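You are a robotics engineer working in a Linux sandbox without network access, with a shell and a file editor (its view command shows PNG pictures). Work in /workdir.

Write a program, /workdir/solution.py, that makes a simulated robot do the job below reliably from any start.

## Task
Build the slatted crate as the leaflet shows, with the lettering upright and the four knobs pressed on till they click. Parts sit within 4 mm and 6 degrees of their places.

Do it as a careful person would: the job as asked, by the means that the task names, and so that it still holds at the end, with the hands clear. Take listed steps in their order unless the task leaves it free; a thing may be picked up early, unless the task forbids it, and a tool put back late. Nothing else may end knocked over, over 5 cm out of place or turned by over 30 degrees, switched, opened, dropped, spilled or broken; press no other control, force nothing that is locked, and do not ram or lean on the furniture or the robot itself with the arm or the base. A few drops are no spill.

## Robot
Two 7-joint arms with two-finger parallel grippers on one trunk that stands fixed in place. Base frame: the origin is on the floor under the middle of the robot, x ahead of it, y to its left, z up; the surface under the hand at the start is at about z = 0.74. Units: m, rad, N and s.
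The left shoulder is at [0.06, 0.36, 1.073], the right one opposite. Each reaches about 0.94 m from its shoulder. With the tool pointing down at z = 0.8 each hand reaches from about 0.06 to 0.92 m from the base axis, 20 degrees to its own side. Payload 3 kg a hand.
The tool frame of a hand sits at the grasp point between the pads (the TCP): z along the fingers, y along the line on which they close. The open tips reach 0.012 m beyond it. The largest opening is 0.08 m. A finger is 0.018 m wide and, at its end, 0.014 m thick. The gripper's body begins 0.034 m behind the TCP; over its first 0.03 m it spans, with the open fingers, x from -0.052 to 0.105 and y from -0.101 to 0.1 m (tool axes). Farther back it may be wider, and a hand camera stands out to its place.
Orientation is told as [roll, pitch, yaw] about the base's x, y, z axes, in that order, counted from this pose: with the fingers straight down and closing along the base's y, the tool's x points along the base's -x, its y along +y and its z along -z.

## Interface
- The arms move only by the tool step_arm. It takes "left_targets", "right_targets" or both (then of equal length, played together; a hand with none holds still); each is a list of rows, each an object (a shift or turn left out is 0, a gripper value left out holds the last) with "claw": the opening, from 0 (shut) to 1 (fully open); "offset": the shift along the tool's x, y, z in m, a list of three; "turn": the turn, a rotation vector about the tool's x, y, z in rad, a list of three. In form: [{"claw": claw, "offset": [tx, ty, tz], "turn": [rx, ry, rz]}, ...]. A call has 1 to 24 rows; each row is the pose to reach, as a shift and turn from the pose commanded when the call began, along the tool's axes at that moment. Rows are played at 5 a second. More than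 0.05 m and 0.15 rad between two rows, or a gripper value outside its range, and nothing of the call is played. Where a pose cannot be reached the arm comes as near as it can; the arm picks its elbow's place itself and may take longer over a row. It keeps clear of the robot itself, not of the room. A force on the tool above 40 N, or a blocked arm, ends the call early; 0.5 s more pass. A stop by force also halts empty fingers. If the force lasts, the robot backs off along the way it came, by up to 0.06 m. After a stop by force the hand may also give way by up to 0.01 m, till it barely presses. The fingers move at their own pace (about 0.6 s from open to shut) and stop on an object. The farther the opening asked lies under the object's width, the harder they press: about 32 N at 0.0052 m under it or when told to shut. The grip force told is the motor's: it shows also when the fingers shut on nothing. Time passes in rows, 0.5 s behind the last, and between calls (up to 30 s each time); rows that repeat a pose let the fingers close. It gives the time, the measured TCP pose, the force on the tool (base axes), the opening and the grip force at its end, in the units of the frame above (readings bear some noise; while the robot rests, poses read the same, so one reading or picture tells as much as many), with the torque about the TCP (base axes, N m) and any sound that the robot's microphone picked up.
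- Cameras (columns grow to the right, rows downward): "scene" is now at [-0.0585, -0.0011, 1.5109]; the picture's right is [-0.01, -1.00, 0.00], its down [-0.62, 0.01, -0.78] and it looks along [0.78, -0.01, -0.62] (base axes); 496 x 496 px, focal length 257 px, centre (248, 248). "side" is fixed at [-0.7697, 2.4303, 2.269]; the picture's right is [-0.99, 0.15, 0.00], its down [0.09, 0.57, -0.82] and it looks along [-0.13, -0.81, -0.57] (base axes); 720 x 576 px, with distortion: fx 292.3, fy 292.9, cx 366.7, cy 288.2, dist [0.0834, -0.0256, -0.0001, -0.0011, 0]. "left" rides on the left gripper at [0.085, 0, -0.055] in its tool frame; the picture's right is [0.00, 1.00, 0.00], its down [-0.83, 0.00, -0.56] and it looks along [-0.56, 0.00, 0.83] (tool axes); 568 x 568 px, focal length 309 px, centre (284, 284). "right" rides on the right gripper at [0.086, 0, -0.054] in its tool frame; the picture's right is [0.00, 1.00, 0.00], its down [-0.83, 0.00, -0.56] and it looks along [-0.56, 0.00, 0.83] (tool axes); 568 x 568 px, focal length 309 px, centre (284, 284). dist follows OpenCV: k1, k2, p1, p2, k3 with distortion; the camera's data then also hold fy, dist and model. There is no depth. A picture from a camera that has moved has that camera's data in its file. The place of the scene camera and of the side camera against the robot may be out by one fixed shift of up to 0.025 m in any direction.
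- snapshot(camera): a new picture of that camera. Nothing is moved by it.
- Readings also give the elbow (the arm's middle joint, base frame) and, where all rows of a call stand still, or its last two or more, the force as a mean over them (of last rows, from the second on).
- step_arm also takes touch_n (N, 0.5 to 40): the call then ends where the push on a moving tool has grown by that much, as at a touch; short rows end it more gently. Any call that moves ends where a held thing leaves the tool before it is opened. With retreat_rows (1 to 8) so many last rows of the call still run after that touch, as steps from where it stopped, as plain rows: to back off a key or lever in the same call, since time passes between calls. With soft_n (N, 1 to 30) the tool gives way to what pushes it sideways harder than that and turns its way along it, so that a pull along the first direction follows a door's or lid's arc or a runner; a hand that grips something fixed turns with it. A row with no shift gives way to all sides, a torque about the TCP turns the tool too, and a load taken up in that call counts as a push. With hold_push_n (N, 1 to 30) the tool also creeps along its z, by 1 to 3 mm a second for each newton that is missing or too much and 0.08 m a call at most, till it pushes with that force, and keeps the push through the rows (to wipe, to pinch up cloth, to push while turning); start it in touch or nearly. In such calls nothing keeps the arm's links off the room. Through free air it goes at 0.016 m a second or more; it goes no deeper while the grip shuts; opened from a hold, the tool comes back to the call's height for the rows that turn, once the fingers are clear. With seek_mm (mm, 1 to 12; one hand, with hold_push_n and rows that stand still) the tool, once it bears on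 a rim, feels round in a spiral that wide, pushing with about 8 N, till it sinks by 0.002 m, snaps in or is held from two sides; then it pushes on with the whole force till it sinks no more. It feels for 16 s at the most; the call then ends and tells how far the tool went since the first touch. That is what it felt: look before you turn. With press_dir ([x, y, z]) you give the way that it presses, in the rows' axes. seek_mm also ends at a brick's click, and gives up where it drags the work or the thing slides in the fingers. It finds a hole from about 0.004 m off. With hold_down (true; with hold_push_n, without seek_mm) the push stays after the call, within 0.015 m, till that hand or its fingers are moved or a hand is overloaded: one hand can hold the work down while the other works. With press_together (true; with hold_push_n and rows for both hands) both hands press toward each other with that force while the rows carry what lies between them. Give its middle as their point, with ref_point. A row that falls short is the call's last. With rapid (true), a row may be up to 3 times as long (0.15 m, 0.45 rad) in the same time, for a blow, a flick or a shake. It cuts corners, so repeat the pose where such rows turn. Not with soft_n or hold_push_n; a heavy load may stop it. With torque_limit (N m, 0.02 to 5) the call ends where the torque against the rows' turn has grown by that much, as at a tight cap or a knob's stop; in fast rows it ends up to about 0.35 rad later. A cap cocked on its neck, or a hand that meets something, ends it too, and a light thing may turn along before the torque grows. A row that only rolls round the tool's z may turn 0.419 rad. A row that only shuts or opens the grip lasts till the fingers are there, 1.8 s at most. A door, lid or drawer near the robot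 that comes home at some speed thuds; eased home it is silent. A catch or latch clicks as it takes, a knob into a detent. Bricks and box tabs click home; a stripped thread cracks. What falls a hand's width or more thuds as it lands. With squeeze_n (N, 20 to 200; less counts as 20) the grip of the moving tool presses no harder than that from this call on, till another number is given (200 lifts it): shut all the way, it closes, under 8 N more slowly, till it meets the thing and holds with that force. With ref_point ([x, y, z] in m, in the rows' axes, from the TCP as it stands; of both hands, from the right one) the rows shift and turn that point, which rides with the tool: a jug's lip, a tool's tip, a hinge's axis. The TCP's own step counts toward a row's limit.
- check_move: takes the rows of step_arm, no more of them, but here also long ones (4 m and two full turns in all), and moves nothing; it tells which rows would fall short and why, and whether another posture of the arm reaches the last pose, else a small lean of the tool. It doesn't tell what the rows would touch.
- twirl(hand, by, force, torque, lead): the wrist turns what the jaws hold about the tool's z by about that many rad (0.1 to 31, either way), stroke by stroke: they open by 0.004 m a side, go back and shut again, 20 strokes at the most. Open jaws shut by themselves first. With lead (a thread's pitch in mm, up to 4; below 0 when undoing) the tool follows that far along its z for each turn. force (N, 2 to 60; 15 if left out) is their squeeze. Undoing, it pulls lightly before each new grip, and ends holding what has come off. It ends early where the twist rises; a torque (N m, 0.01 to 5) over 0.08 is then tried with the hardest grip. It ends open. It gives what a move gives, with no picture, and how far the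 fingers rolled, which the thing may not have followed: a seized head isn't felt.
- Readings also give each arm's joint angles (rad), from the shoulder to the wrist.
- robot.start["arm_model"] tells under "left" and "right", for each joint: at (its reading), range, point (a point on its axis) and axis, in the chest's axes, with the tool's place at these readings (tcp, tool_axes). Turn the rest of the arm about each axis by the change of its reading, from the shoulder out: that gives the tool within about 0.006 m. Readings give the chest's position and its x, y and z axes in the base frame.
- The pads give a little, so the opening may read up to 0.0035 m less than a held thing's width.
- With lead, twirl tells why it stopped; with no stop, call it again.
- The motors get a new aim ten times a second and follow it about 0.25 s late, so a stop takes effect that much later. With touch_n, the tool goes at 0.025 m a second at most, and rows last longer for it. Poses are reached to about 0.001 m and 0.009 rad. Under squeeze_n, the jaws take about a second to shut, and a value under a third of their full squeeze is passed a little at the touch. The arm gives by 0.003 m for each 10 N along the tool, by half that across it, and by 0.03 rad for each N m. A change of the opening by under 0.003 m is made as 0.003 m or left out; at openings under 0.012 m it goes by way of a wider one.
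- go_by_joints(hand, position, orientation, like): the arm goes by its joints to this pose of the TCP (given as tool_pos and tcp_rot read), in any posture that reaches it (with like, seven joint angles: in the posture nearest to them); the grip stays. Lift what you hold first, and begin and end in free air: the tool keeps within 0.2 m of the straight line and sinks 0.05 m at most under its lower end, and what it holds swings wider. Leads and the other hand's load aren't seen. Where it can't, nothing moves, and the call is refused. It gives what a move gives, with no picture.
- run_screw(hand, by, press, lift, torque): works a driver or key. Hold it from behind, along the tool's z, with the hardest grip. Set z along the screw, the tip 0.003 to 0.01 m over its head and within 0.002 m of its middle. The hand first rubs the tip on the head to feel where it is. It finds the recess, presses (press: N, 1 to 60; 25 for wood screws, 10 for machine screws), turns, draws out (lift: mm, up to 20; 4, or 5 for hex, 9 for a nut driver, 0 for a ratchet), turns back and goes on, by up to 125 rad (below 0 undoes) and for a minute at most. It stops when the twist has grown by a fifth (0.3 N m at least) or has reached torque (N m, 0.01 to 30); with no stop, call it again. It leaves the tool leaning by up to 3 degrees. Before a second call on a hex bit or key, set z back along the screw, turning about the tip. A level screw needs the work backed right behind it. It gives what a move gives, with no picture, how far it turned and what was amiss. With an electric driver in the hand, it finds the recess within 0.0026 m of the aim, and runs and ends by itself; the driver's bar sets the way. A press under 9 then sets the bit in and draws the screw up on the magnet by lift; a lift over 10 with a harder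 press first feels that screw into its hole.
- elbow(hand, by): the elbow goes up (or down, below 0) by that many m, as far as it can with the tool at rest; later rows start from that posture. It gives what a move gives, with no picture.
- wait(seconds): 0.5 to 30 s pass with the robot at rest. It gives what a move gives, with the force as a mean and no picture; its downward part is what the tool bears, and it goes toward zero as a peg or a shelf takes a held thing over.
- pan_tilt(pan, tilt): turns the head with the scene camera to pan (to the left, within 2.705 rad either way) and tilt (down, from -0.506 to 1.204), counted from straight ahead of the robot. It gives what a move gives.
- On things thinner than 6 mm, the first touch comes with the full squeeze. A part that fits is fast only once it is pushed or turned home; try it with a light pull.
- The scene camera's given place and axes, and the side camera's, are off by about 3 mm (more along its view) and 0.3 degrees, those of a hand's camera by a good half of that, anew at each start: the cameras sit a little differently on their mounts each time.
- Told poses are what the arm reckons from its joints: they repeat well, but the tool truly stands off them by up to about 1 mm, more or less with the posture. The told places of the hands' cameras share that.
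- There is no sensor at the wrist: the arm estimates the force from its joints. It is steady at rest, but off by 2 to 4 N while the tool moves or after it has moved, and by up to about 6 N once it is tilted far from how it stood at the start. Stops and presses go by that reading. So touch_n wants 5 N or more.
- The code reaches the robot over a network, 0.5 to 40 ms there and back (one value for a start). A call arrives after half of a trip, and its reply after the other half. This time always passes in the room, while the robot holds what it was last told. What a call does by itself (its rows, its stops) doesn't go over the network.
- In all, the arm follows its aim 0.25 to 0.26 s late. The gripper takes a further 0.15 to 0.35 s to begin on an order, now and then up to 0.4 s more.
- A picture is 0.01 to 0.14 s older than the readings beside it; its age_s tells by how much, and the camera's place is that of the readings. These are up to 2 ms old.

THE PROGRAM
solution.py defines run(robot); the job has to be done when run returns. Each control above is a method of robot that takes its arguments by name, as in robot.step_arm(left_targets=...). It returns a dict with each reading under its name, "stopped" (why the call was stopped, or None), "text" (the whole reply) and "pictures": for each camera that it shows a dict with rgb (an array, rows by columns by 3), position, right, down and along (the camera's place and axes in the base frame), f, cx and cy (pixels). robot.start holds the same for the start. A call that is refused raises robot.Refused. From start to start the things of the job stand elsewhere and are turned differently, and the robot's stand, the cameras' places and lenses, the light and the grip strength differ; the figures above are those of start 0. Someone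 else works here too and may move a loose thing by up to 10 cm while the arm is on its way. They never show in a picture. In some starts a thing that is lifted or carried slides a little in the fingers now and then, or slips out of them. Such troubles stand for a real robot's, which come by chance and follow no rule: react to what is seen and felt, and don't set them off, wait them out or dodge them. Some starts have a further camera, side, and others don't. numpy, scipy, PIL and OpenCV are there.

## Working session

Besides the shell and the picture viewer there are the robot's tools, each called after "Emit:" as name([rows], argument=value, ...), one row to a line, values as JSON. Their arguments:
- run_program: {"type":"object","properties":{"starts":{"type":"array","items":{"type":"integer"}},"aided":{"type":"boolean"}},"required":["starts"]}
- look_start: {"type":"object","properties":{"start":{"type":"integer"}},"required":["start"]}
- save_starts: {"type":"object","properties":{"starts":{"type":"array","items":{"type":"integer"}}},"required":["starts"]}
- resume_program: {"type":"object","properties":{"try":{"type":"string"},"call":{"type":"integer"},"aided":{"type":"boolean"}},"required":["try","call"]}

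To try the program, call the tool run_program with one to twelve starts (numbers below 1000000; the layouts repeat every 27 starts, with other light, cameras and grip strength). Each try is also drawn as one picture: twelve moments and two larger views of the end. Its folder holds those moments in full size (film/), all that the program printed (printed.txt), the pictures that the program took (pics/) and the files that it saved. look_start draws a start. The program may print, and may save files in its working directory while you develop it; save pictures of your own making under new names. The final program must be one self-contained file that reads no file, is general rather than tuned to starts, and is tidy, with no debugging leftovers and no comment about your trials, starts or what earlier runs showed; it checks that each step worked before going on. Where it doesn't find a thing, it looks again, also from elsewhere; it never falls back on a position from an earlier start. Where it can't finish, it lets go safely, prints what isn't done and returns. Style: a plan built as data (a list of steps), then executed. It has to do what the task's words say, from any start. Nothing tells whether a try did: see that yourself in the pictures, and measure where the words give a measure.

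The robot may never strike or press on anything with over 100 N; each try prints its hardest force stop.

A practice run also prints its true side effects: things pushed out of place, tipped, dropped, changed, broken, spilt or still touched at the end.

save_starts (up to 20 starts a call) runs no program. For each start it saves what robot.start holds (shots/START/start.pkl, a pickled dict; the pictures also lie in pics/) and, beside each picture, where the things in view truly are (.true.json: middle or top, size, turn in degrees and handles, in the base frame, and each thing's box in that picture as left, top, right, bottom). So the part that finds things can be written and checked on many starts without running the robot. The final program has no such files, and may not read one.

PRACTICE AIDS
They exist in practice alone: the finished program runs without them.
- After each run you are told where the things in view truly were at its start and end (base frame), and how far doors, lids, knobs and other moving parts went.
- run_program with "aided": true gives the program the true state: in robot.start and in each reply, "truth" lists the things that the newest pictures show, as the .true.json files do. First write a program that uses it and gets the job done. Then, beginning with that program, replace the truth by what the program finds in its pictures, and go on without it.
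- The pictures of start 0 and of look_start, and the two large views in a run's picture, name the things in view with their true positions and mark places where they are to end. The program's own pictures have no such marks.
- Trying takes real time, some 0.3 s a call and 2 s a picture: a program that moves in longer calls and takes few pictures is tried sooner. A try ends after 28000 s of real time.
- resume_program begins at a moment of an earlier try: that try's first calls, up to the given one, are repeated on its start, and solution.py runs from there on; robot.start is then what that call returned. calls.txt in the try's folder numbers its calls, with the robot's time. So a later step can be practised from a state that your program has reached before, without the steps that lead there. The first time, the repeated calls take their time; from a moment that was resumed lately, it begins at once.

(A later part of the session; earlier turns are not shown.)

```bash
cd /workdir && cat src/e_planning.py
```

```text
# ---------------------------------------------------------------- choosing grasps, paths and spots

# Between two near posts the hand has no room to go all the way down: the slat slides the last bit.
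SLIDES_HOME = {'short plain slat': 15 * MM}
FIRM = 3.0  # grasps that cost more serve to move a part, but not to fit it
CLEAR = 12 * MM
UPRIGHT, ON_SIDE, ON_HEAD = 1, 0, -1
FORKED = 0.07  # the opening for pushing with both fingers

# A grasp's poses are the hand's in the part's frame: as it comes, and once the pads have squared the part up.
Grasp = namedtuple('Grasp', 'pose held width opening cost')
Way = namedtuple('Way', 'cost arm part grasp goal')
Shove = namedtuple('Shove', 'cost arm thing goal start end opening on_top')
Stick = namedtuple('Stick', 'points width')


def touches(bodies, points, margin):
    for body in bodies:
        local, boxes = apply(inv(body.world), points)[:, None], body.shape.boxes
        if ((local > boxes[:, 0] - margin) & (local < boxes[:, 1] + margin)).all(2).any():
            return True
    return False


def grasp_fan(kind, sides, width, lengths, heights, best_length=0, skews=(0,), twists=(0,)):
    """Grasps from each of the sides (which are alike): along the part, at a depth, tilted, skewed, wide or narrow."""
    hand = hand_bodies(None, width * MM)[2:]
    found = []
    for x, (depth, z), tilt in itertools.product({*lengths, *(-x for x in lengths)}, enumerate(heights),
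                                                 (0, 10, -10, 18, -18, 26, -26, 35, -35, 45, -45)):
        pose = hand_pose(x * MM, 0, z * MM, tilt=tilt * DEG)
        cost = ((abs(x) - best_length) / 32) ** 2 + (tilt / 24) ** 2 + 0.4 * depth
        if touches(hand, apply(inv(sides[0] @ pose), SHAPES[kind].skin), 3 * MM):
            continue
        for side, skew, twist, room in itertools.product(sides, skews, twists, (18, 11)):
            coming = side @ shift(z=(z - 6) * MM) @ turn(skew * DEG, 0, twist * DEG) @ shift(z=(6 - z) * MM) @ pose
            extra = (18 - room) / 14 + (abs(skew) + abs(twist)) / 6
            found.append(Grasp(coming, side @ pose, width * MM, (width + room) * MM, cost + extra))
    return found


@lru_cache(maxsize=None)
def grasps(kind, skews=(0,), flip=0.0):
    """Ways to hold an upright part from above."""
    high = SHAPES[kind].high / MM
    heights = {'post': (83, 74, 60), 'knob': (5, 8), 'bar': (7.5, 10.5)}.get(kind, (8, 12))
    lengths = [x for x in (0, 13, 26, 38, 54, 70) if x == 0 or x + 10 < high[0]]
    sides = [turn(x=flip) @ spin for spin in spins(kind)]
    return grasp_fan(kind, sides, 24 if kind == 'knob' else 2 * high[1], lengths, heights, skews=skews)


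@lru_cache(maxsize=None)
def any_grasps(kind):
    """Ways to hold a part however it lies."""
    def sides(*turns):
        return [spin @ side @ turn(z=angle) for spin in spins(kind) for side in turns for angle in (0, np.pi)]

    skews, half = (0, 9, -9, 18, -18), SHAPES[kind].high[0] / MM
    if kind == 'knob':
        odd = (grasp_fan(kind, sides(turn(y=np.pi / 2)), 24, (0, 4), (4.5, 7), twists=(0, 18, -18))
               + grasp_fan(kind, sides(turn(x=np.pi / 2)), 20.6, [0], (4.5, 7), twists=(0, 18, -18))
               + grasps(kind, flip=np.pi))
    elif kind == 'post':
        odd = grasp_fan(kind, sides(shift(z=45 * MM) @ turn(y=np.pi / 2)), 26, (0, 15, 30), (1, 4.5), 15, skews)
    elif kind == 'bar':
        odd = grasp_fan(kind, sides(turn(x=np.pi / 2)), 12, (0, 25, 50, 75), (4, 9), 50, skews)
    else:
        lengths = np.linspace(0, half - 34, int(half / 20))
        odd = (grasp_fan(kind, sides(turn(x=np.pi / 2)), 34, lengths, (5, 10.2, 12.5), 45, skews)
               + grasp_fan(kind, sides(turn(x=np.pi / 2)), 44, [half - 10], (5, 10.2, 12.5), 45, skews)
               + grasps(kind, flip=np.pi))
    return odd + grasps(kind, (0,) if kind in ('knob', 'post') else skews)


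@lru_cache(maxsize=32)
def hand_points(opening):
    """Points on the fingers, and on the rest of the hand."""
    skins = [body.skin for body in hand_bodies(None, opening)]
    return np.vstack(skins[:2]), np.vstack(skins[2:])


def wrist_points(arm, pose):
    return arm.wrist(pose) + np.vstack([circle(75, -20), circle(45, -65), [[0, 0, -75]]]) * MM


def cramp(arm, pose, opening, relief, leeway=0):
    """0 where the hand has room, 1 where it is tight, infinite where it would touch something."""
    fingers, palm = (apply(pose, points) for points in hand_points(opening))
    palm = np.vstack([palm, wrist_points(arm, pose)])
    if (relief.gap(fingers, (1.5 - 1.5 * leeway) * MM) < (0.9 - 2 * leeway) * MM
            or relief.gap(palm, (4.5 - 3 * leeway) * MM) < (3 - 2 * leeway) * MM):
        return np.inf
    return float(relief.gap(fingers, 4.5 * MM) < 0.9 * MM or relief.gap(palm, 9 * MM) < 7 * MM)


def best_way(arms, part, goals, relief, lift=0.05, options=None):
    """The easiest grasp that works both where the part is and at one of its goal poses, or None."""
    options = options or [grasp for grasp in grasps(part.kind) if grasp.cost <= FIRM]
    poses = np.array([part.world, *goals])[:, None] @ np.array([grasp.pose for grasp in options])
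    best = None
    for arm in arms:
        strain = np.maximum(arm.strain(poses), arm.strain(raised(poses, lift)))
        costs = strain[0] + strain[1:] + [grasp.cost for grasp in options]
        room = lru_cache(maxsize=None)(lambda i, j, arm=arm: cramp(arm, poses[i, j], options[j].opening, relief))
        for i, j in zip(*np.unravel_index(np.argsort(costs, None), costs.shape)):
            to_beat = cost_or_infinity(best)
            if costs[i, j] >= to_beat:
                break
            if costs[i, j] + room(0, j) < to_beat and costs[i, j] + room(0, j) + room(i + 1, j) < to_beat:
                best = Way(costs[i, j] + room(0, j) + room(i + 1, j), arm, part, options[j], goals[i])
    return best


def level_grasps(part):
    """The grasps that come from above, with both fingers at about the same height, as the part lies."""
    up = part.world[2, :3]
    return [grasp for grasp in any_grasps(part.kind)
            if up @ grasp.pose[:3, 2] < -0.6 and abs(up @ grasp.pose[:3, 1]) < np.sin(28 * DEG)]


def ways_to_lift(arms, part, relief):
    """The ways to take a part from where it lies, the easiest first; of like grasps only the best."""
    options = level_grasps(part)
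    poses = part.world @ np.reshape([grasp.pose for grasp in options], (-1, 4, 4))
    own = 4 * np.abs(poses[:, 2, 1]) + [grasp.cost for grasp in options]
    costs = np.array([np.maximum(arm.strain(poses), arm.strain(raised(poses, 0.05))) + own for arm in arms])
    queue = [(cost, False, i, j) for (i, j), cost in np.ndenumerate(costs) if cost < np.inf]
    heapq.heapify(queue)
    offered = set()
    while queue and queue[0][0] < np.inf:
        cost, checked, i, j = heapq.heappop(queue)
        grasp = options[j]
        likes = (i, *grasp.held[2].round(4), round(norm(grasp.held[:2, 3]), 4),
                 round(grasp.held[:2, 3] @ grasp.held[:2, 2], 4))
        if likes not in offered and checked:
            offered.add(likes)
            yield Way(cost, arms[i], part, grasp, None)
        elif likes not in offered:
            heapq.heappush(queue, (cost + cramp(arms[i], poses[j], grasp.opening, relief), True, i, j))


def lifting_cost(arms, part, relief):
    """A rating of the poses that a lying part can be slid to: how hard it is to pick up there, with room to spare."""
    options = [grasp for grasp in level_grasps(part) if grasp.opening > grasp.width + 15 * MM
               and apply(part.world, grasp.pose[:3, 3])[2] > TABLE_Z + 13 * MM]
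    holds, own = np.reshape([grasp.pose for grasp in options], (-1, 4, 4)), [grasp.cost for grasp in options]

    def rating(pose):
        costs = np.array([2 * arm.strain(pose @ holds) + own for arm in arms])
        for i, j in zip(*np.unravel_index(np.argsort(costs, None)[:60], costs.shape)):
            if costs[i, j] < np.inf and cramp(arms[i], pose @ holds[j], options[j].opening, relief) < np.inf:
                return costs[i, j]
        return np.inf

    return rating


def handiest(arm, hold, opening, goals, relief):
    """Of the goals for a part that is held so, the index of the one that is reached most easily, or None."""
    poses = np.reshape(goals, (-1, 4, 4)) @ hold
    costs = np.maximum(arm.strain(poses, 1), arm.strain(raised(poses, 0.05), 1))
    costs = [cost + cramp(arm, pose, opening, relief, 1) if cost < np.inf else cost for cost, pose in zip(costs, poses)]
    return np.argmin(costs) if min(costs, default=np.inf) < np.inf else None


def meeting_pose(giver, hold, grasp):
    """A pose in the air at which one hand can hold a part while the other takes it, or None."""
    backs = [apply(pose, [0, 0, -0.2]) for pose in (hold, grasp.pose)]
    middle = (hold[:3, 3] + grasp.pose[:3, 3]) / 2
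    across = unit(backs[0] - backs[1]) * giver.side
    ahead = unit(np.cross(across, np.mean(backs, 0) - middle + MM * hold[:3, 1]))
    frame = np.vstack([np.c_[ahead, across, np.cross(ahead, across), middle], [0, 0, 0, 1]])
    turns = np.array(list(itertools.product((0, -0.35, 0.35), repeat=3)))
    poses = np.array([shift(0.64, 0, 1.02) @ turn(*angles) for angles in turns]) @ inv(frame)
    costs = 2 * norm(turns) + sum(arm.strain(poses @ pose @ shift(z=back)) for back in (0, -0.05)
                                  for arm, pose in ((giver, hold), (giver.other, grasp.pose)))
    return poses[np.argmin(costs)] if costs.min() < np.inf else None


def cost_or_infinity(way):
    return way.cost if way else np.inf


def cheapest(ways):
    return min(ways, key=cost_or_infinity, default=None)


def at_height(pose, height):
    return raised(pose, height - pose[2, 3])


def clear_height(arm, pose, opening, relief):
    """The lowest height at which the hand, so turned, passes over everything with its load."""
    points = np.vstack(hand_points(round(opening, 3)))
    if arm.load:
        points = np.vstack([points, apply(inv(arm.tool.pose), arm.load.skin)])
    points = np.vstack([apply(pose, points), wrist_points(arm, pose)])
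    return pose[2, 3] - relief.gap(points, CLEAR) + CLEAR


def lifted(arm, pose, opening, relief):
    return at_height(pose, max(pose[2, 3], clear_height(arm, pose, opening, relief)))


def upright_leg(a, b):
    return norm(a[:2, 3] - b[:2, 3]) < 0.1 * MM and np.allclose(a[:3, :3], b[:3, :3], atol=1e-4)


def route(arm, goal, opening, relief):
    """Corners of a free path for the hand: up, across and down, nearer the shoulder if need be."""
    def drawn_in(pose, distance):
        return lifted(arm, shift(*unit((arm.shoulder - pose[:3, 3])[:2]) * distance) @ pose, opening, relief)

    for first, second in sorted(itertools.product((0, 0.05, 0.12, 0.22), repeat=2), key=sum):
        stops = [drawn_in(arm.aim, 0), drawn_in(arm.aim, first), drawn_in(goal, second), drawn_in(goal, 0)]
        corners = [arm.aim, stops[0]]
        for a, b in zip(stops, stops[1:]):
            line = arm.line(a, b, CLEAR, 0.1)
            needed = [clear_height(arm, pose, opening, relief) for pose in line]
            if any(pose[2, 3] < height - 3 * MM for pose, height in zip(line, needed)):
                corners += [at_height(pose, max(pose[2, 3], *needed)) for pose in (a, b)]
            corners.append(b)
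        corners.append(goal)
        corners = [b for a, b, c in zip(corners, corners[1:], corners[2:]) if not upright_leg(a, c)] + [goal]
        poses = [pose for a, b in zip([arm.aim] + corners, corners) for pose in arm.line(a, b)]
        if np.isfinite(arm.strain(np.array(poses), leeway=1)).all():
            return corners
    raise OutOfReach(f'the {arm.name} hand has no free way')


def viewpoint(target, distance, bearing, tilt):
    """The pose of a hand whose camera looks at the target."""
    hand = hand_pose(0, 0, 0, bearing, tilt)
    return shift(*target - apply(hand @ NOMINAL_MOUNT, [0, 0, distance])) @ hand


def watching_pose(watcher, part, relief):
    """Where a hand's camera sees most of the part, out of the other hand's way down."""
    def bulk(arm, pose):
        return np.vstack([apply(pose, np.vstack(hand_points(WIDE))[::4]), wrist_points(arm, pose)])

    busy = np.vstack([bulk(watcher.other, watcher.other.aim), part.skin])
    busy = cKDTree(np.vstack([busy - [0, 0, drop] for drop in (0, 0.06, 0.12)]))
    forearm = cKDTree(np.linspace(watcher.other.elbow, watcher.other.wrist(watcher.other.aim), 20))
    scores = []
    for distance, bearing, tilt in itertools.product((0.32, 0.37, 0.43, 0.5), (30, 45, 60, 75, 90), (20, 32)):
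        pose = viewpoint(part.middle - [0, 0, 0.02], distance, -watcher.side * bearing * DEG, tilt * DEG)
        if (watcher.strain(pose) < 2 and clear_height(watcher, pose, WIDE, relief) < pose[2, 3]
                and busy.query(bulk(watcher, pose))[0].min() > 0.055
                and forearm.query(bulk(watcher, pose))[0].min() > 0.125):
            unseen = out_of_sight(apply(pose, NOMINAL_MOUNT[:3, 3]), part.skin[::3], watcher.other.bodies()).mean()
            scores.append((unseen + 1.5 * distance + abs(bearing - 60) / 300 + tilt / 200, pose))
    return min(scores, key=lambda score: score[0], default=(0, None))[1]


def circuit(arm, point, relief, count=5):
    """Poses from which a hand's camera sees the point from all the sides that it can get to."""
    poses = [viewpoint(point, distance, bearing * DEG, tilt * DEG) for bearing in range(-150, 151, 30)
             for distance in (0.25, 0.29, 0.33) for tilt in (-25, -10, 5)]
    poses = [pose for pose in poses if arm.strain(pose) < 2 and clear_height(arm, pose, WIDE, relief) < pose[2, 3]]
    sides = [unit(apply(pose, NOMINAL_MOUNT[:3, 3]) - point) for pose in poses]
    chosen = []
    for _ in range(min(count, len(poses))):
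        chosen.append(np.argmax([min((norm(side - sides[i]) for i in chosen), default=side[2]).round(3)
                                 for side in sides]))
    return [poses[i] for i in sorted(set(chosen))]


def slides(pose, distance, step, angle, angle_step):
    """Poses on the table round the given one."""
    steps = np.arange(-(distance // step), distance // step + 1) * step
    turns = [pose @ turn(z=a) for a in np.arange(-angle, angle + 1, angle_step) * DEG]
    moves = [shift(x, y) for x in steps for y in steps if np.hypot(x, y) <= distance]
    return (np.array(moves)[:, None] @ np.array(turns)).reshape(-1, 4, 4)


def effort(pose, goals):
    """How far a thing's rim has to slide to reach each goal."""
    corners = square(100, 0) * MM
    return norm(spread(goals, corners) - apply(pose, corners)).mean(1)


def best_slide(thing, goals, costs, relief, margin, surcharge=lambda goal: 0):
    """The cheapest goal that the thing can be slid to without meeting anything."""
    foot = apply(inv(thing.pose), thing.skin[thing.skin[:, 2] < TABLE_Z + 3 * MM] + [0, 0, 4 * MM]) * 0.96
    best, least = thing.pose, np.inf
    for i in np.argsort(costs):
        if costs[i] >= least:
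            break
        stays = np.allclose(goals[i], thing.pose)
        if stays or relief.gap(apply(goals[i], foot), margin) > 0:
            cost = costs[i] + surcharge(goals[i])
            if cost < least and (stays or relief.gap(spread(sweep(thing.pose, goals[i]), foot), 4.5 * MM).min() > 0):
                best, least = goals[i], cost
    return best


def sweep(a, b):
    return np.array([between(a, b, share) for share in np.linspace(0.1, 1, 10)])


def by_nearness(arms, thing):
    return sorted(arms, key=lambda arm: norm(arm.shoulder - thing.middle))


def work_spot(scene, arms):
    """Where the crate should stand for both hands to reach it and have room round it."""
    floor = scene.floor
    fixed = Relief([body for body in scene.others([floor]) if body.kind in FIXTURES], scene.table)
    hand_room = np.vstack([oblong(-60, 60, -174, 174, 80), oblong(-209, 209, -50, 50, 80),
                           oblong(-165, 165, -130, 130, 120), oblong(-126, 126, -91, 91, 15)]) * MM
    goals = slides(floor.pose, 0.26, 0.01, 90, 7.5)
    goals = goals[fixed.gap(spread(goals, hand_room), CLEAR) > CLEAR]
    inset = scene.table.inset(spread(goals, floor.shape.corners)).min(1)
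    goals, inset = goals[inset > -6 * MM], inset[inset > -6 * MM]
    costs = 25 * effort(floor.pose, goals) + 2 * ramp(-inset, -15 * MM, 6 * MM)
    for part in scene.loose():
        local = (part.skin[::5, :2] - goals[:, None, :2, 3]) @ goals[:, :2, :2]
        movable = any(ways_to_lift(arms, part, scene.relief([part])))
        costs += (np.abs(local) < floor.shape.high[:2] + 20 * MM).all(2).any(1) * (0.7 if movable else 15)
    for rack, spots, height, tilt in (('post rack', CORNERS, 140, 14), ('long rack', LONG_SIDES + SHORT_SIDES, 55, 0)):
        holds = np.array([spin @ hand_pose(0, 0, 0, tilt=t * DEG) for t in (0, tilt, -tilt) for spin in spins('post')])
        near, far = by_nearness(arms, scene.all(rack)[0])
        for place in crate_places(spots, height):
            poses = (goals @ place)[:, None] @ holds
            costs += np.minimum((near.strain(poses) + np.repeat([0, 2, 2], 4)).min(1),
                                far.strain(poses[:, :4]).min(1) + 12)
    return best_slide(floor, goals, costs, fixed, 18 * MM)


def straying(poses, home):
    """How far a thing is from its home, as a share of what is allowed: 5 cm or 30 degrees."""
    turned = wrap(np.arctan2(poses[..., 1, 0], poses[..., 0, 0]) - yaw_of(home))
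    return np.maximum(norm(poses[..., :2, 3] - home[:2, 3]) / 0.05, np.abs(turned) / (30 * DEG))


def way_to_slide(scene, arms, thing, goal):
    return cheapest(best_way(arms, part, [goal @ part.pose], scene.relief([part]), lift=0)
                    for part in scene.group(thing)[1:])


def rack_spot(scene, arms, rack, home):
    """Where a rack should stand for its parts to be within reach; for its last part, near its home."""
    arm, parts = by_nearness(arms, rack)[0], scene.group(rack)[1:]
    relief = scene.relief(scene.group(rack))
    goals = np.vstack([[rack.pose], slides(home, 40 * MM, 8 * MM, 24, 8)])
    if len(parts) > 1:
        goals = np.vstack([goals, slides(rack.pose, 0.12, 0.02, 60, 15)])
    goals = goals[scene.table.inset(spread(goals, rack.shape.corners)).min(1)
                  > min(0, scene.table.inset(rack.skin).min() - MM)]
    work = effort(rack.pose, goals)
    costs = 25 * work + 1.5 * (work > MM) + (straying(goals, home) > 0.9) * (2 if len(parts) > 1 else 12)
    options = [grasp for grasp in grasps(parts[0].kind)[::2] if grasp.cost <= FIRM]
    holds = np.array([grasp.pose for grasp in options])

    def ease(poses):
        return arm.strain(poses[..., None, :, :] @ holds) + [grasp.cost for grasp in options]

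    def crowding(goal):
        total = 0
        for part in parts:
            plain = np.minimum(ease(goal @ part.pose), 30)
            roomy = (plain[j] for j in np.argsort(plain)[:24] if plain[j] < 30
                     and cramp(arm, goal @ part.pose @ holds[j], options[j].opening, relief) == 0)
            total += next(roomy, 30) - plain.min()
        return total + (0 if np.allclose(goal, rack.pose) or way_to_slide(scene, arms, rack, goal) else np.inf)

    for part in scene.loose():
        if not any(ways_to_lift(arms, part, scene.relief([part, *parts]))):
            local = (part.skin[::9, :2] - goals[:, None, :2, 3]) @ goals[:, :2, :2]
            costs += 14 * ramp(-norm(np.maximum(np.abs(local) - rack.shape.high[:2], 0)).mean(1), -0.17, -0.03)
    for part in parts:
        costs += np.minimum(ease(goals @ part.pose).min(1), 30)
    return best_slide(rack, goals, costs, relief, 9 * MM, crowding)


def finished_crate(pose):
    floor = Body('floor', pose)
    return [floor] + [Body(kind, place, floor) for kind in PLACES for place in PLACES[kind]]


def resting_poses(arm, part, hold, attitude, table, relief):
    """Where a part that is held so can be left on free table in that attitude; the best first."""
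    def lean(pose):
        if attitude != ON_SIDE:
            return np.arccos(np.clip(attitude * pose[2, 2], -1, 1))
        return np.arccos(min(1, norm(pose[2, :2]) if part.kind == 'knob' else np.abs(pose[2, :2]).max()))

    pose = min((hand_pose(0, 0, 0, tilt=tilt * DEG) @ inv(hold) for tilt in range(-48, 29)), key=lean)
    if lean(pose) > 22 * DEG:
        return []
    pose = pose if part.kind == 'knob' else part.levelled(pose)
    pose = shift(*-pose[:2, 3], TABLE_Z - apply(pose, part.shape.points)[:, 2].min()) @ pose
    spots = slides(shift(*table.pose[:2, 3]), 0.6, 0.025, 0, 1)
    spots = spots[(table.inset(spots[:, :3, 3]) > 0.035) & (relief.gaps(spots[:, :3, 3], 0.036) > -TABLE_Z - MM)]
    around = np.vstack([circle(70, 28), circle(120, 45), circle(160, 110)]) * MM + TABLE_Z * UP
    costs = (3 * norm(spots[:, :2, 3] - part.middle[:2]) + 6 * (relief.gaps(spread(spots, around), 0.018) < 0).mean(1)
             + (0.5 if attitude == UPRIGHT else 3) * ramp(-table.inset(spots[:, :3, 3]), -0.12, -0.03))
    yaws = np.array([turn(z=yaw * DEG) @ pose for yaw in range(0, 360, 30)])
    poses = (spots[:, None] @ yaws).reshape(-1, 4, 4)
    costs = np.repeat(costs, len(yaws)) + np.maximum(arm.strain(poses @ hold), arm.strain(raised(poses, 0.05) @ hold))
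    poses = poses[np.argsort(costs)[:np.isfinite(costs).sum()]]
    outline = spread(poses, part.shape.skin[::11])
    outline[..., 2] = TABLE_Z + MM
    return poses[(table.inset(outline).min(1) > 25 * MM) & (relief.gap(outline, 27 * MM) > 0)]


# ---------------------------------------------------------------- pushing things over the table

class Shover:
    """Plans straight strokes for a lying thing: from behind, with the fingers or a stick, or by its top."""

    def __init__(self, arms, thing, table, relief, stick=None):
        self.arms, self.thing, self.table, self.relief, self.stick = arms, thing, table, relief, stick
        self.points = thing.shape.core[relief.gaps(apply(thing.pose, thing.shape.core)) > 0][::3]
        self.inset = min(0.045, table.inset(thing.middle) - MM)
        self.hands = []
        for yaw, tilt, opening in itertools.product(range(0, 360, 30), (0, -30, -55) if stick else (0, -15, -28, -42),
                                                    [stick.width] if stick else (0, FORKED)):
            hand = hand_pose(0, 0, 0, yaw * DEG, tilt * DEG)
            tips = apply(hand, stick.points if stick else hand_points(opening)[0])
            low = tips[tips[:, 2] < tips[:, 2].min() + np.ptp(thing.skin[:, 2])]
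            hand = shift(-low[:, 0].max(), -low[low[:, 2] < low[:, 2].min() + 10 * MM, 1].mean(), 2.5 * MM - low[:, 2].min()) @ hand
            self.hands.append((yaw % 180, tilt, opening, hand))

    def goals(self, pose, heading, angle):
        """The poses that the thing can take on the way in that heading, turned by the angle."""
        middle = apply(pose, self.thing.shape.middle)
        for length in np.arange(1, 21) * 8 * MM:
            share = min(1, length / (0.09 * abs(angle) + MM))
            end = middle + length * turn(z=heading)[:3, 0]
            goal = shift(*end) @ turn(z=angle * share) @ shift(*-middle) @ pose
            if (self.relief.gaps(apply(goal, self.points)) < -MM).any() or self.table.inset(end) < self.inset:
                return
            if share == 1:
                yield length, goal

    def techniques(self, pose, heading, angle, lengths, goal):
        """Costs for each length, opening, whether on top, the hand's first pose, and how far it goes."""
        thing = Body(self.thing.kind, pose)
        frame = shift(*thing.middle[:2], thing.skin[:, 2].min()) @ turn(z=heading)
        before, after = (apply(inv(frame) @ at, thing.shape.skin) for at in (pose, goal))
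        ridge = before[norm(before[:, :2]) < 12 * MM, 2].max()
        slips = np.minimum(lengths, 0.6 * np.ptp(before[:, 0]))
        for yaw, tilt, opening, hand in self.hands:
            forked = opening == FORKED
            if (yaw == 0 and np.ptp(after[:, 1]) > 0.12 if forked
                    else not angle and (yaw == 90 or (yaw == 0 and thing.kind != 'knob'))):
                behind = before[np.abs(before[:, 1]) < opening / 2 + 20 * MM, 0].min() - 4 * MM
                yield (20 * lengths + abs(tilt) / 40 + (3 if forked else 5), opening, False,
                       frame @ shift(behind) @ hand, lengths - lengths[0] + after[:, 0].min() - behind)
            if not (angle or opening or thing.kind in (*SLOTS, 'knob')):
                tip = apply(hand, [9 * MM * np.sign(tilt), 0, 12 * MM])
                for back in (0.3, 0, -0.2):
                    start = frame @ shift(*[-back * np.ptp(before[:, 0]), 0, ridge + 1.5 * MM] - tip) @ hand
                    yield (20 * lengths + abs(tilt) / 40 + 6 - 3 * back + 3 * lengths / slips, 0, True,
                           start, slips * (1.4 + 2 * back))

    def strokes(self, pose):
        """For each goal of a stroke from that pose, the ways to make it that are in reach, the cheapest first."""
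        axis = pose[:3, np.argmax(self.thing.shape.high)]
        moves = (itertools.product(range(0, 360, 15), [0]) if self.thing.kind == 'knob'
                 else itertools.product(range(0, 360, 90), (0, 12, -12, 24, -24)))
        for heading, angle in np.array(list(moves)) * DEG:
            heading += angle + np.arctan2(axis[1], axis[0])
            goals = dict(self.goals(pose, heading, angle))
            ways = {length: [] for length in goals}
            techniques = self.techniques(pose, heading, angle, np.array([*goals]), goals[min(goals)]) if goals else []
            for (costs, opening, on_top, start, travel), arm in itertools.product(techniques, self.arms):
                poses = np.tile(start, (len(goals) + 1, 1, 1))
                poses[1:, :3, 3] += np.outer(travel, turn(z=heading)[:3, 0])
                strain = arm.strain(np.array([poses, raised(poses, 0.05)])).max(0)
                for (length, goal), cost, end in zip(goals.items(), costs + strain[0] + strain[1:], poses[1:]):
                    if cost < np.inf:
                        ways[length].append(Shove(cost, arm, self.thing, goal, start, end, opening, on_top))
            yield from (sorted(options, key=cost_or_infinity) for options in ways.values() if options)

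    def has_room(self, way):
        return all(cramp(way.arm, pose, way.opening, self.relief) < np.inf
                   and not (self.stick and self.relief.gap(apply(pose, self.stick.points), 1.5 * MM) < MM)
                   for pose in (way.start, way.end, (way.start + way.end) / 2))

    def first_stroke(self, rating, patience=120):
        """The first of the strokes that bring the thing most cheaply to a pose with a good rating, or None."""
        def cell(pose, size):
            return (*np.round(pose[:2, 3] / size), round(yaw_of(pose @ inv(self.thing.pose)) / (6 * DEG)))

        def go_on(pose, spent, first):
            left.add(cell(pose, 24 * MM))
            for options in self.strokes(pose):
                heapq.heappush(queue, (spent + options[0].cost, next(order), spent, first, options))

        queue, order, left, rated = [], itertools.count(), set(), set()
        best, least = None, np.inf
        go_on(self.thing.pose, 0, None)
        while queue and queue[0][0] < least:
            _, _, spent, first, options = heapq.heappop(queue)
            goal = options[0].goal
            way = None if cell(goal, 6 * MM) in rated else next(filter(self.has_room, options[:30]), None)
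            if way:
                rated.add(cell(goal, 6 * MM))
                total = spent + way.cost + rating(goal)
                if total < least:
                    best, least = first or way, total
                if cell(goal, 24 * MM) not in left and len(left) < (8 if best else patience):
                    go_on(goal, spent + way.cost, first or way)
        return best
```

```bash
cd /workdir && cat src/b_vision.py; cat c2.py; cat load.py
```

```text
# ---------------------------------------------------------------- pictures

NOMINAL_MOUNT = shift(0.085, 0, -0.055) @ turn(y=-np.arctan2(85, 125)) @ turn(z=np.pi / 2)


def finger_bodies(tool, opening):
    return [Body('finger', turn(z=angle) @ shift(y=opening / 2), tool) for angle in (0, np.pi)]


def hand_bodies(tool, opening):
    return finger_bodies(tool, opening) + [Body('palm', np.eye(4), tool), Body('camera', np.eye(4), tool)]


def out_of_sight(camera, points, blockers, owner=None):
    """Which points lie behind the blockers, or so near their outline that edges would mix."""
    covered = np.zeros(len(points), bool)
    for body in blockers:
        to_body = inv(body.world)
        eye = apply(to_body, camera)
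        rays = apply(to_body, points) - eye
        rays[np.abs(rays) < 1e-9] = 1e-9
        margin = -1.3 * MM if body is owner else 1.0 * MM
        low, high = body.shape.boxes[:, 0] - margin - eye, body.shape.boxes[:, 1] + margin - eye
        a, b = low[:, None] / rays, high[:, None] / rays
        enter, leave = np.minimum(a, b).max(2), np.maximum(a, b).min(2)
        covered |= ((enter < leave) & (leave > 0) & (enter < 1 - 2 * MM / norm(rays))).any(0)
    return covered


class View:
    """A picture of a hand's camera, with a map for each colour that tells the things apart."""

    def __init__(self, picture, tool, mount, hands):
        self.tool, self.mount = tool, mount
        self.focal, self.centre = picture['f'], np.array([picture['cx'], picture['cy']]) - 0.5
        self.hands = hands
        rgb = np.asarray(picture['rgb'], np.float32)
        self.image = cv2.GaussianBlur(rgb, (0, 0), 0.7)
        self.clear = self.mask_without(self.hands)
        self.colours = self.sort_colours(rgb)

    @property
    def camera(self):
        return self.tool.pose @ self.mount.pose

    def project(self, points):
        local = apply(inv(self.camera), points)
        depth = np.maximum(local[..., 2], 1e-4)
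        return local[..., :2] / depth[..., None] * self.focal + self.centre, depth

    @staticmethod
    def read(layer, pixels):
        """A layer's values at a 2-D array of pixel positions; zero outside the picture."""
        return cv2.remap(layer, np.clip(pixels, -9, 9999).astype(np.float32), None, cv2.INTER_LINEAR)

    def mask_without(self, bodies):
        mask = np.ones(self.image.shape[:2], np.uint8)
        for body in bodies:
            for box in body.shape.boxes:
                pixels, depth = self.project(apply(body.world, list(itertools.product(*box.T))))
                if depth.min() > 0.005:
                    cv2.fillConvexPoly(mask, cv2.convexHull(np.clip(pixels, -9999, 9999).astype(np.int32)), 0)
        return cv2.erode(mask, np.ones((5, 5), np.uint8)).astype(np.float32)

    def sort_colours(self, rgb):
        """Colours are judged against the red table's, which cancels cast and exposure."""
        level = np.log(cv2.GaussianBlur(rgb, (0, 0), 1.2) + 6)
        red, warm, bright = level[..., 0] - level[..., 1], level[..., 1] - level[..., 2], level[..., 1]
        reddish = (red > 0.22) & (red - warm > 0.2)
        if reddish.sum() < 500:
            reddish = red - warm >= np.percentile(red - warm, 99)
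        red = red / max(np.median(red[reddish]), 0.25)
        warm, bright = warm - np.median(warm[reddish]), bright - np.median(bright[reddish])
        tinted = ramp(warm, 0.06, 0.14)
        green = cv2.morphologyEx(ramp(-red, 0.25, 0.6) * ramp(warm, -0.07, 0.02), cv2.MORPH_CLOSE, np.ones((7, 7)))
        wood = tinted * ramp(red, -0.2, 0.05)
        maps = {'green': green, 'wood': wood, 'light': wood * ramp(bright, 0.0, 0.45),
                'table': (1 - tinted) * ramp(red, 0.25, 0.5), 'part': np.maximum(green, wood),
                'white': (1 - tinted) * ramp(-red, -0.4, -0.2) * ramp(bright, 0.2, 0.6)}
        return {name: layer.astype(np.float32) for name, layer in maps.items()}

    def hidden(self, points, blockers, owner=None):
        if len(points) == 0 or len(blockers) == 0:
            return np.zeros(len(points), bool)
        pixels, depth = self.project(points)
        corners, corner_depth = self.project(np.array([apply(body.world, body.shape.corners) for body in blockers]))
        overlap = (corners.min(1) < pixels.max(0) + 4) & (corners.max(1) > pixels.min(0) - 4)
        near = itertools.compress(blockers, overlap.all(1) & (corner_depth.min(1) < depth.max()))
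        return out_of_sight(self.camera[:3, 3], points, near, owner)

    def visible_edges(self, body, blockers):
        """Indices of the body's edge points that should show in this picture."""
        shape = body.shape
        towards = apply(inv(body.world), self.camera[:3, 3]) - shape.points
        front_a, front_b = (towards * shape.normal_a).sum(1) > 0, (towards * shape.normal_b).sum(1) > 0
        points = apply(body.world, shape.points)
        pixels, _ = self.project(points)
        inside = ((pixels > 8) & (pixels < np.array(self.image.shape[1::-1]) - 9)).all(1)
        index = np.flatnonzero(((front_a != front_b) | (front_a & shape.sharp)) & inside)
        return index[~self.hidden(points[index], list(blockers) + self.hands, body)]

    def seek_edges(self, pixels, across, reach):
        """For each point: how far across lies the likeliest edge (pixels), and its contrast."""
        offsets = np.arange(-2 * reach - 1.5, 2 * reach + 1.6, 0.5)
        line = pixels[:, None] + offsets[:, None] * across[:, None]
        along = across[:, None, ::-1] * [1, -1]
        profile = sum(self.read(self.image, line + side * along) for side in (-1.5, 0, 1.5)) / 3
        slope = norm(profile[:, 2:] - profile[:, :-2])
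        left, here, right = slope[:, :-2], slope[:, 1:-1], slope[:, 2:]
        place = offsets[2:-2] + 0.25 * (right - left) / np.maximum(2 * here - left - right, 1e-6)
        contrast = here / (norm(profile[:, 2:-2]) + 40) * ((here > left) & (here >= right))
        best = np.argmax(contrast / (contrast + 0.1) * np.exp(-0.5 * (offsets[2:-2] / reach) ** 2), 1)
        rows = np.arange(len(pixels))
        return np.clip(place[rows, best], -99, 99), contrast[rows, best]


# ---------------------------------------------------------------- fitting shapes to pictures

def slack(moves, turns):
    """How far a pose may be off: mm along and degrees about each of its own axes."""
    return np.r_[np.broadcast_to(moves, 3) * MM, np.broadcast_to(turns, 3) * DEG]


def match_edges(view, body, index, reach):
    """Edge points, their misfit in pixels, its change as they move, their weight and contrast."""
    pose, camera = body.world, view.camera
    points = apply(pose, body.shape.points[index])
    pixels, depth = view.project(points)
    along = view.project(points + body.shape.steps[index] @ pose[:3, :3].T)[0] - pixels
    across = unit(along)[:, ::-1] * [1, -1]
    misfit, contrast = view.seek_edges(pixels, across, reach)
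    change = np.c_[across * view.focal, -(across * (pixels - view.centre)).sum(1)] / depth[:, None]
    return points, misfit, change @ camera[:3, :3].T, np.minimum(norm(along) / 6, 1.5), contrast


def fit(views, bodies, free, blockers=(), reaches=(4, 2.5, 1.5, 1, 1)):
    """Moves the free frames ({frame: slack}) till the bodies' edges lie on those in the pictures."""
    column = {frame: slice(6 * i, 6 * i + 6) for i, frame in enumerate(free)}
    begun = {frame: frame.pose for frame in free}
    stiffness = np.concatenate(list(free.values())) ** -2.0
    blockers = list(dict.fromkeys([*bodies, *blockers]))
    seen = []
    for stage, reach in enumerate(np.repeat(reaches, 2)):
        if stage % 6 == 0:
            seen = [(view, body, view.visible_edges(body, blockers)) for view in views for body in bodies]
        drift = np.concatenate([to_twist(inv(begun[frame]) @ frame.pose) for frame in free])
        normal, pull = np.diag(stiffness), -stiffness * drift
        for view, body, index in seen:
            if len(index) == 0:
                continue
            points, misfit, change, weight, contrast = match_edges(view, body, index, reach)
            weight = weight * ramp(contrast, 0.008, 0.06) / (1 + (misfit / (0.5 * reach)) ** 2) ** 2
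            jacobian = np.zeros((len(index), len(pull)))
            movers = [(frame, frame.world, 1) for frame in body.chain()]
            for frame, pose, sign in movers + [(view.tool, view.tool.pose, -1), (view.mount, view.camera, -1)]:
                if frame in column:
                    lever = np.cross(points - pose[:3, 3], change)
                    jacobian[:, column[frame]] += sign * np.c_[change @ pose[:3, :3], lever @ pose[:3, :3]]
            normal += jacobian.T @ (jacobian * weight[:, None])
            pull += jacobian.T @ (weight * misfit)
        step = np.linalg.solve(normal, pull)
        for frame in free:
            frame.pose = frame.pose @ from_twist(step[column[frame]])


def edge_support(views, bodies, blockers=()):
    """The share of the bodies' visible edges that the pictures show where they should be."""
    blockers = list(dict.fromkeys([*bodies, *blockers]))
    found, expected = 0.0, 1.0
    for view, body in itertools.product(views, bodies):
        index = view.visible_edges(body, blockers)
        if len(index):
            _, misfit, _, weight, contrast = match_edges(view, body, index, 1)
            found += (weight * (np.abs(misfit) < 1) * ramp(contrast, 0.01, 0.03)).sum()
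            expected += weight.sum()
    return found / expected


def colour_support(views, body, blockers=()):
    """The share of the body's bulk that has its colour in the pictures; None if none of it shows."""
    shape = body.shape
    points = apply(body.world, shape.core)
    others = [other for other in blockers if other is not body]
    found = expected = 0.0
    for view in views:
        pixels = view.project(points)[0][None]
        shows = view.read(view.clear, pixels)[0] * ~view.hidden(points, others)
        found += (shows * view.read(view.colours[shape.colour.replace('light', 'wood')], pixels)[0]).sum()
        expected += shows.sum()
    return found / expected if expected > 0.08 * len(points) else None


# ---------------------------------------------------------------- finding things on the table

class Overview:
    """Pictures laid over each other as seen from above, without the things that are known already."""

    CELL = 3 * MM
    ORIGIN = np.array([0.36, -0.78])
    SIZE = (250, 540)

    def __init__(self, views, known=()):
        self.views, self.layers = views, {}
        self.masks = [view.clear * view.mask_without(known) for view in views]
        self.places = np.stack(np.indices(self.SIZE), -1) * self.CELL + self.ORIGIN

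    def readings(self, colour, height):
        """For each picture: its colour map at that height, and how much it counts at each place."""
        points = np.dstack([self.places, np.full(self.SIZE, height)])
        for view, mask in zip(self.views, self.masks):
            pixels, _ = view.project(points)
            rays = view.camera[:3, 3] - points
            yield view.read(view.colours[colour], pixels), view.read(mask, pixels) / (rays ** 2).sum(2) ** 2

    def layer(self, colour, height):
        key = colour, round(height / MM)
        if key not in self.layers:
            values, weights = map(np.array, zip(*self.readings(colour, height)))
            self.layers[key] = ((values * weights).sum(0) / (weights.sum(0) + 1)).astype(np.float32)
        return self.layers[key]

    def pattern(self, bodies):
        """What the bodies look like from above: (colour, height, stencil) for each level."""
        centre = bodies[0].middle[:2]
        radius = max(norm(apply(body.world, body.shape.corners)[:, :2] - centre).max() for body in bodies)
        half = 3 * int(radius / self.CELL + 6) + 1
        tops = [(apply(body.world, list(itertools.product(*box.T))), body.shape.colour)
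                for body in bodies for box in body.shape.boxes]
        label = np.zeros((2 * half + 1, 2 * half + 1), np.uint8)
        levels = []
        for corners, colour in sorted(tops, key=lambda top: top[0][:, 2].max()):
            height = corners[:, 2].max()
            level = next((old for old in levels if old[0] == colour and height - old[1] < 6 * MM), (colour, height))
            levels += [level] * (level not in levels)
            outline = np.round((corners[:, 1::-1] - centre[::-1]) / MM + half).astype(np.int32)
            cv2.fillConvexPoly(label, cv2.convexHull(outline), levels.index(level) + 1)
        pattern = []
        for number, (colour, height) in enumerate(levels, 1):
            inside = label == number
            alike = np.isin(label, [i for i, level in enumerate(levels, 1) if level[0] == colour])
            if number == 1 and len(bodies) > 1:
                colour, inside, alike = 'part', label > 0, label > 0
            around = cv2.dilate(inside.astype(np.uint8), np.ones((21, 21), np.uint8)).astype(bool) & ~alike
            if inside.sum() > 60 and around.sum() > 60:
                pattern.append((colour, height, (inside / inside.sum() - around / around.sum()).astype(np.float32)))
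        return pattern

    def find(self, bodies, turns, count=3, allowed=1.0):
        """The likeliest poses of bodies[0], with the rest riding on it, shifted and turned on the table."""
        pattern = self.pattern(bodies)
        best, best_turn = np.full(self.SIZE, -1.0), np.zeros(self.SIZE)
        for angle in turns:
            score = 0
            for colour, height, stencil in pattern:
                size = len(stencil)
                spin = cv2.getRotationMatrix2D((size // 2, size // 2), angle / DEG, 1)
                kernel = cv2.resize(cv2.warpAffine(stencil, spin, (size, size)), (size // 3, size // 3),
                                    interpolation=cv2.INTER_AREA) * 9 / len(pattern)
                score = score + cv2.filter2D(self.layer(colour, height), -1, kernel, borderType=cv2.BORDER_CONSTANT)
            best_turn[score > best] = angle
            best = np.maximum(best, score)
        best = best * allowed
        centred = shift(*-bodies[0].middle[:2]) @ bodies[0].world
        found = []
        for _ in range(count):
            cell = np.unravel_index(np.argmax(best), self.SIZE)
            found.append((best[cell], shift(*self.places[cell]) @ turn(z=best_turn[cell]) @ centred))
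            best[norm(self.places - self.places[cell]) < 20 * MM] = -1
        return found

    def table(self):
        red = np.max([values * (weights > 1) for values, weights in self.readings('table', TABLE_Z)], 0)
        red = cv2.morphologyEx((red > 0.5).astype(np.uint8), cv2.MORPH_OPEN, np.ones((9, 9), np.uint8))
        centre, size, angle = cv2.minAreaRect(self.places[red > 0].astype(np.float32))
        across = (angle + 90 * (size[0] > size[1]) + 90) % 180 - 90
        return Table(shift(*centre, TABLE_Z) @ turn(z=across * DEG), np.sort(size) / 2)


class Table(namedtuple('Table', 'pose half')):
    """The table's top; its x axis points to the wall behind it."""

    def inset(self, points):
        """How far the points lie inside the table's edge."""
        local = (points[..., :2] - self.pose[:2, 3]) @ self.pose[:2, :2]
        return (self.half - np.abs(local)).min(-1)
# confirm cases: predicted pose, measured pose
from cs import *
r,kind=sys.argv[1:3];a,b=map(int,sys.argv[3:5]) if len(sys.argv)>3 else (0,9999);ims=[]
for c in cases(r):
    if c[1]=='confirm' and a<=c[0]<=b and kind in unpack(r,c,False)[1][2].kind:
        B,(S,V,p),_=unpack(r,c);q=p.pose;ok=S.confirm(V,p);f=lambda P:'%d,%d,%d°'%(*P[:2,3]*1e3,yaw_of(P)/DEG)
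        print(c[0],f(q),'->',f(p.pose),c[3],'%.2f'%S.likeness(V,S.group(p)),end=' | ')
        if not c[3] or a==b: ims+=[draw(v,S.group(p),S.bodies) for v in V]
if ims: mont(ims[:6],3,'tmp/a.png',(480,480))
print()
import glob,pickle,sys,types,time
src=''.join(open(f).read() for f in sorted(glob.glob('/workdir/src/[a-y]_*.py')))
import os; os.environ.get('KEEP') or open('/workdir/tmp/sol.py','w').write(src); sys.path.insert(0,'/workdir/tmp')
from sol import *
import sol
from mont import mont
from truths import truth
np.set_printoptions(precision=2,suppress=True,linewidth=200)
def old_views(path):
    mounts={h:Frame(NOMINAL_MOUNT.copy()) for h in('left','right')}; V=[]
    for l in pickle.load(open(path+'/log.pkl','rb')):
        h=l['cam'];p=l['pic']
        if h not in mounts: continue
        C=np.eye(4);C[:3,:3]=Rotation.from_matrix(np.c_[p['right'],p['down'],p['along']]).as_matrix()
        T=C@inv(NOMINAL_MOUNT);T[:3,3]=l['state'][h+'_tool_pos']
        v=View(p,Frame(T),mounts[h],hand_bodies(Frame(T),l['state'][h+'_grip_width'])[:3]);v.h=h;V.append(v)
    return V,mounts
def draw(v,bodies,blockers=(),k=2,crop=False):
    im=cv2.resize(np.clip(v.image[:,:,::-1]*1.3,0,255).astype('u1'),None,fx=k,fy=k,interpolation=cv2.INTER_CUBIC); A=[]
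    for b in bodies:
        i=v.visible_edges(b,list(dict.fromkeys([*bodies,*blockers])))
        if not len(i): continue
        P,m,_,w,c=match_edges(v,b,i,1)
        for q,mm,cc in zip(v.project(P)[0],m,c):
            A.append(q); cv2.circle(im,tuple(np.round(((q+.5)*k-.5)*16).astype(int)),12,(0,255,0) if abs(mm)<1 and cc>0.02 else (0,0,255),-1,cv2.LINE_AA,4)
    if crop and A:
        A=np.array(A)*k;lo=np.maximum(A.min(0)-30,0).astype(int);hi=(A.max(0)+30).astype(int);im=im[lo[1]:hi[1],lo[0]:hi[0]]
    return np.ascontiguousarray(im[::-1,::-1])
```

```bash
cd /workdir && python c2.py 67 knob 100 150 && cp tmp/a.png tmp/a67.png && python c2.py 74 knob 100 130 && cp tmp/a.png tmp/a74.png && python -c "
import cv2,numpy as np
a=cv2.imread('tmp/a67.png')[:480,:480];b=cv2.imread('tmp/a74.png')[:480,:480];cv2.imwrite('tmp/a.png',np.hstack([a,b]))"; cat t4.py
```

```text
# planning dry run with an ideal robot and no pictures
from t3 import *
import traceback,os
class Mock:
    class Refused(Exception): pass
    def __init__(s):
        s.start=R.start;s.state=dict(R.start);s.n=0;s.rows=0
    def step_arm(s,**k):
        s.n+=1
        for a in s.B.arms:
            rows=k.get(a.name+'_targets')
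            if not rows: continue
            s.rows+=len(rows);prev=np.eye(4)
            for r in rows:
                P=from_twist(np.r_[r['offset'],r['turn']]);dd=to_twist(inv(prev)@P);prev=P
                assert norm(dd[:3])<0.05 and norm(dd[3:])<0.15,dd
            P=a.aim@P
            s.state[a.name+'_tool_pos']=P[:3,3];s.state[a.name+'_tcp_rot']=Rotation.from_matrix((P@DOWN)[:3,:3]).as_euler('xyz')
            if 'claw' in r: s.state[a.name+'_grip_width']=r['claw']*.08 or s.w
        s.state['heard']='snap';return s.state
def ab(k): return ''.join(x[0] for x in k.split())
def mock(o,verbose):
    M=Mock();B=M.B=Builder(M);M.w=0
    Builder.refind=Builder.check=Builder.measure_load=Builder.check_seat=Builder.search=lambda *a,**k:None;Arm.look=lambda s:None
    def wrap_(name,f):
        g=getattr(B,name)
        def h(*a): f(*a);return g(*a)
        setattr(B,name,h)
    wrap_('take_hold',lambda w:(w.cost>2.2 or verbose) and o.append('%s:%s%.1f/%.1f'%(ab(w.part.kind),w.arm.name[0],w.grasp.cost,w.cost)))
    wrap_('close_on',lambda a,p,g,q:setattr(M,'w',g.width))
    wrap_('slide',lambda t,g:t.apart(t.pose,g)>.008 and o.append('[%s %s]'%(t.kind[0],d(B.homes[t],g))))
    wrap_('set_down',lambda a,p:o.append('>%s%s'%(ab(a.load.kind),'' if p[2,2]>.99 else '%.0f°'%(np.arccos(p[2,2])/DEG))))
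    wrap_('insert',lambda a,h,p:(h.kind!='floor' or verbose) and o.append('>'+h.kind))
    wrap_('hand_over',lambda a,p,g:o.append('HO%.1f'%g.cost))
    wrap_('shove',lambda w:(o.append('%s(%s %s)'%('poke' if w.arm.load else 'draw' if w.on_top else 'fork' if w.opening else 'push',ab(w.thing.kind),d(w.thing.pose,w.goal))),w.arm.load or setattr(M,'w',0)))
    return M,B
def dry(s,verbose=False):
    o=[];M,B=mock(o,verbose)
    def survey(self):
        self.scene=scene(s);self.homes={b:b.pose for b in self.scene.bodies}
    Builder.survey=survey
    t=time.time()
    try:
        for st in make_plan(): getattr(B,st.action.__name__)(*st.arguments)
    except Trouble as e: o.append('FAIL %s: %s'%(st.title,e) if 'seen' not in str(e) else '-'); verbose and traceback.print_exc()
    print(s,*o,'|',M.n,'t%d'%(time.time()-t),flush=True)
    return B
def drop(n):
    import dr
    D=dr.drops()[n];S,V=dr.setup(D);b=Body(D['kind'],D['last']);f=f'tmp/found{n}.pkl'
    if not os.path.exists(f):
        for x in S.bodies:
            if x.kind in(*SLOTS,'floor') and norm(x.middle-b.middle)<.22: S.confirm(V,x)
        L=S.track_down(V,b,.15);S.bodies.append(b);pickle.dump((S,L),open(f,'wb'))
    S,L=pickle.load(open(f,'rb'));b=S.bodies[-1];o=[ab(b.kind),'L%.2f'%L,b.world[2,:3].round(1),b.parent and b.parent.kind];M,B=mock(o,True)
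    S.bodies=[x for x in S.bodies if x is b or x.kind!=b.kind or x.parent]
    B.scene=S;B.homes={b:b.pose for b in S.bodies};B.spot=S.floor.pose;t=time.time()
    try:
        while b.parent is not S.floor: B.fit_part(b.kind,1+sum(x.parent is S.floor for x in S.all(b.kind)))
    except Trouble as e: o.append('FAIL %s'%e)
    print(n,*o,'OK' if b.parent is S.floor else 'NOT','t%d'%(time.time()-t),flush=True)
def far(n):
    rng=np.random.default_rng(n);S=scene(n%27);kind='bar' if n%3 else 'knob';S.bodies=[b for b in S.bodies if b not in S.loose()];rel=S.relief()
    while True:
        b=as_delivered(kind)[0];b.pose=shift(rng.uniform(.85,.96),rng.uniform(-.55,-.1))@b.pose@turn(z=np.pi/2+rng.normal(0,.35))
        if rel.gap(b.skin,.025)>-MM and S.table.inset(b.skin).min()>.015 and S.table.inset(b.middle)>.04: break
    S.bodies.append(b);o=[kind[0],'%d,%d,%d°'%(*b.middle[:2]*1e3,yaw_of(b.pose)/DEG)];M,B=mock(o,False);B.scene=S;B.homes={b:b.pose for b in S.bodies};t=time.time()
    try:
        for st in make_plan()[1:8]: getattr(B,st.action.__name__)(*st.arguments)
        B.fit_part(kind,1);B.put_racks_back()
    except Trouble as e: o.append('FAIL %s'%e);pickle.dump(S,open(f'tmp/far{n}.pkl','wb'))
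    print(n,*[x for x in o if x[:2]!='[f'],'t%d'%(time.time()-t),flush=True)
if __name__=='__main__':
    if sys.argv[1]=='f':
        for s in map(int,sys.argv[2:]): far(s)
    elif sys.argv[1]=='l': dry(int(sys.argv[2]))
    elif sys.argv[1]=='d':
        for s in map(int,sys.argv[2:]): drop(s)
    else:
        for s in map(int,sys.argv[1:]): dry(s,len(sys.argv)==2)Traceback (most recent call last):
  File "/workdir/c2.py", line 6, in <module>
    B,(S,V,p),_=unpack(r,c);q=p.pose;ok=S.confirm(V,p);f=lambda P:'%d,%d,%d°'%(*P[:2,3]*1e3,yaw_of(P)/DEG)
      ^^^^^^^
ValueError: too many values to unpack (expected 3)
```

View /workdir/tmp/a.png

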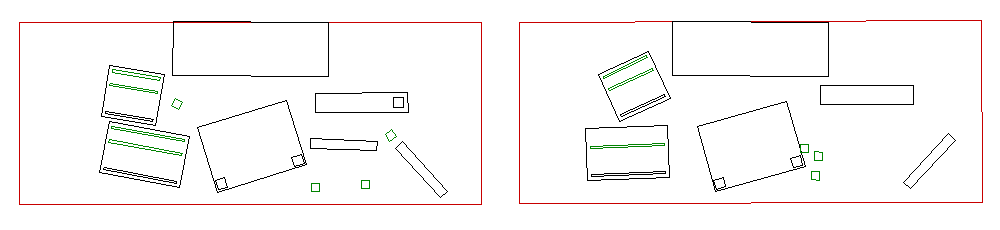

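```bash
cd /workdir && sed -i 's/B,(S,V,p),_=unpack(r,c);q=p.pose;ok=S.confirm(V,p)/B,(S,V,p,*G),_=unpack(r,c);q=p.pose;ok=S.confirm(V,p,*G)/' c2.py && python c2.py 67 knob 100 150 && cp tmp/a.png tmp/a67.png && python c2.py 74 knob 100 130 && cp tmp/a.png tmp/a74.png && python -c "
import cv2,numpy as np
a=cv2.imread('tmp/a67.png')[:480,:480];b=cv2.imread('tmp/a74.png')[:480,:480];cv2.imwrite('tmp/a.png',np.hstack([a,b]))"
```

```text
114 929,-219,0° -> 929,-218,0° True 0.80 | 121 933,-234,0° -> 932,-229,0° True 0.82 | 123 932,-229,0° -> 932,-229,0° True 0.93 | 130 938,-252,0° -> 936,-248,0° True 0.87 | 132 936,-248,0° -> 936,-248,0° True 0.86 | 139 936,-296,0° -> 936,-296,0° False 0.19 | 
117 900,-218,0° -> 900,-218,0° False 0.00 | 
```

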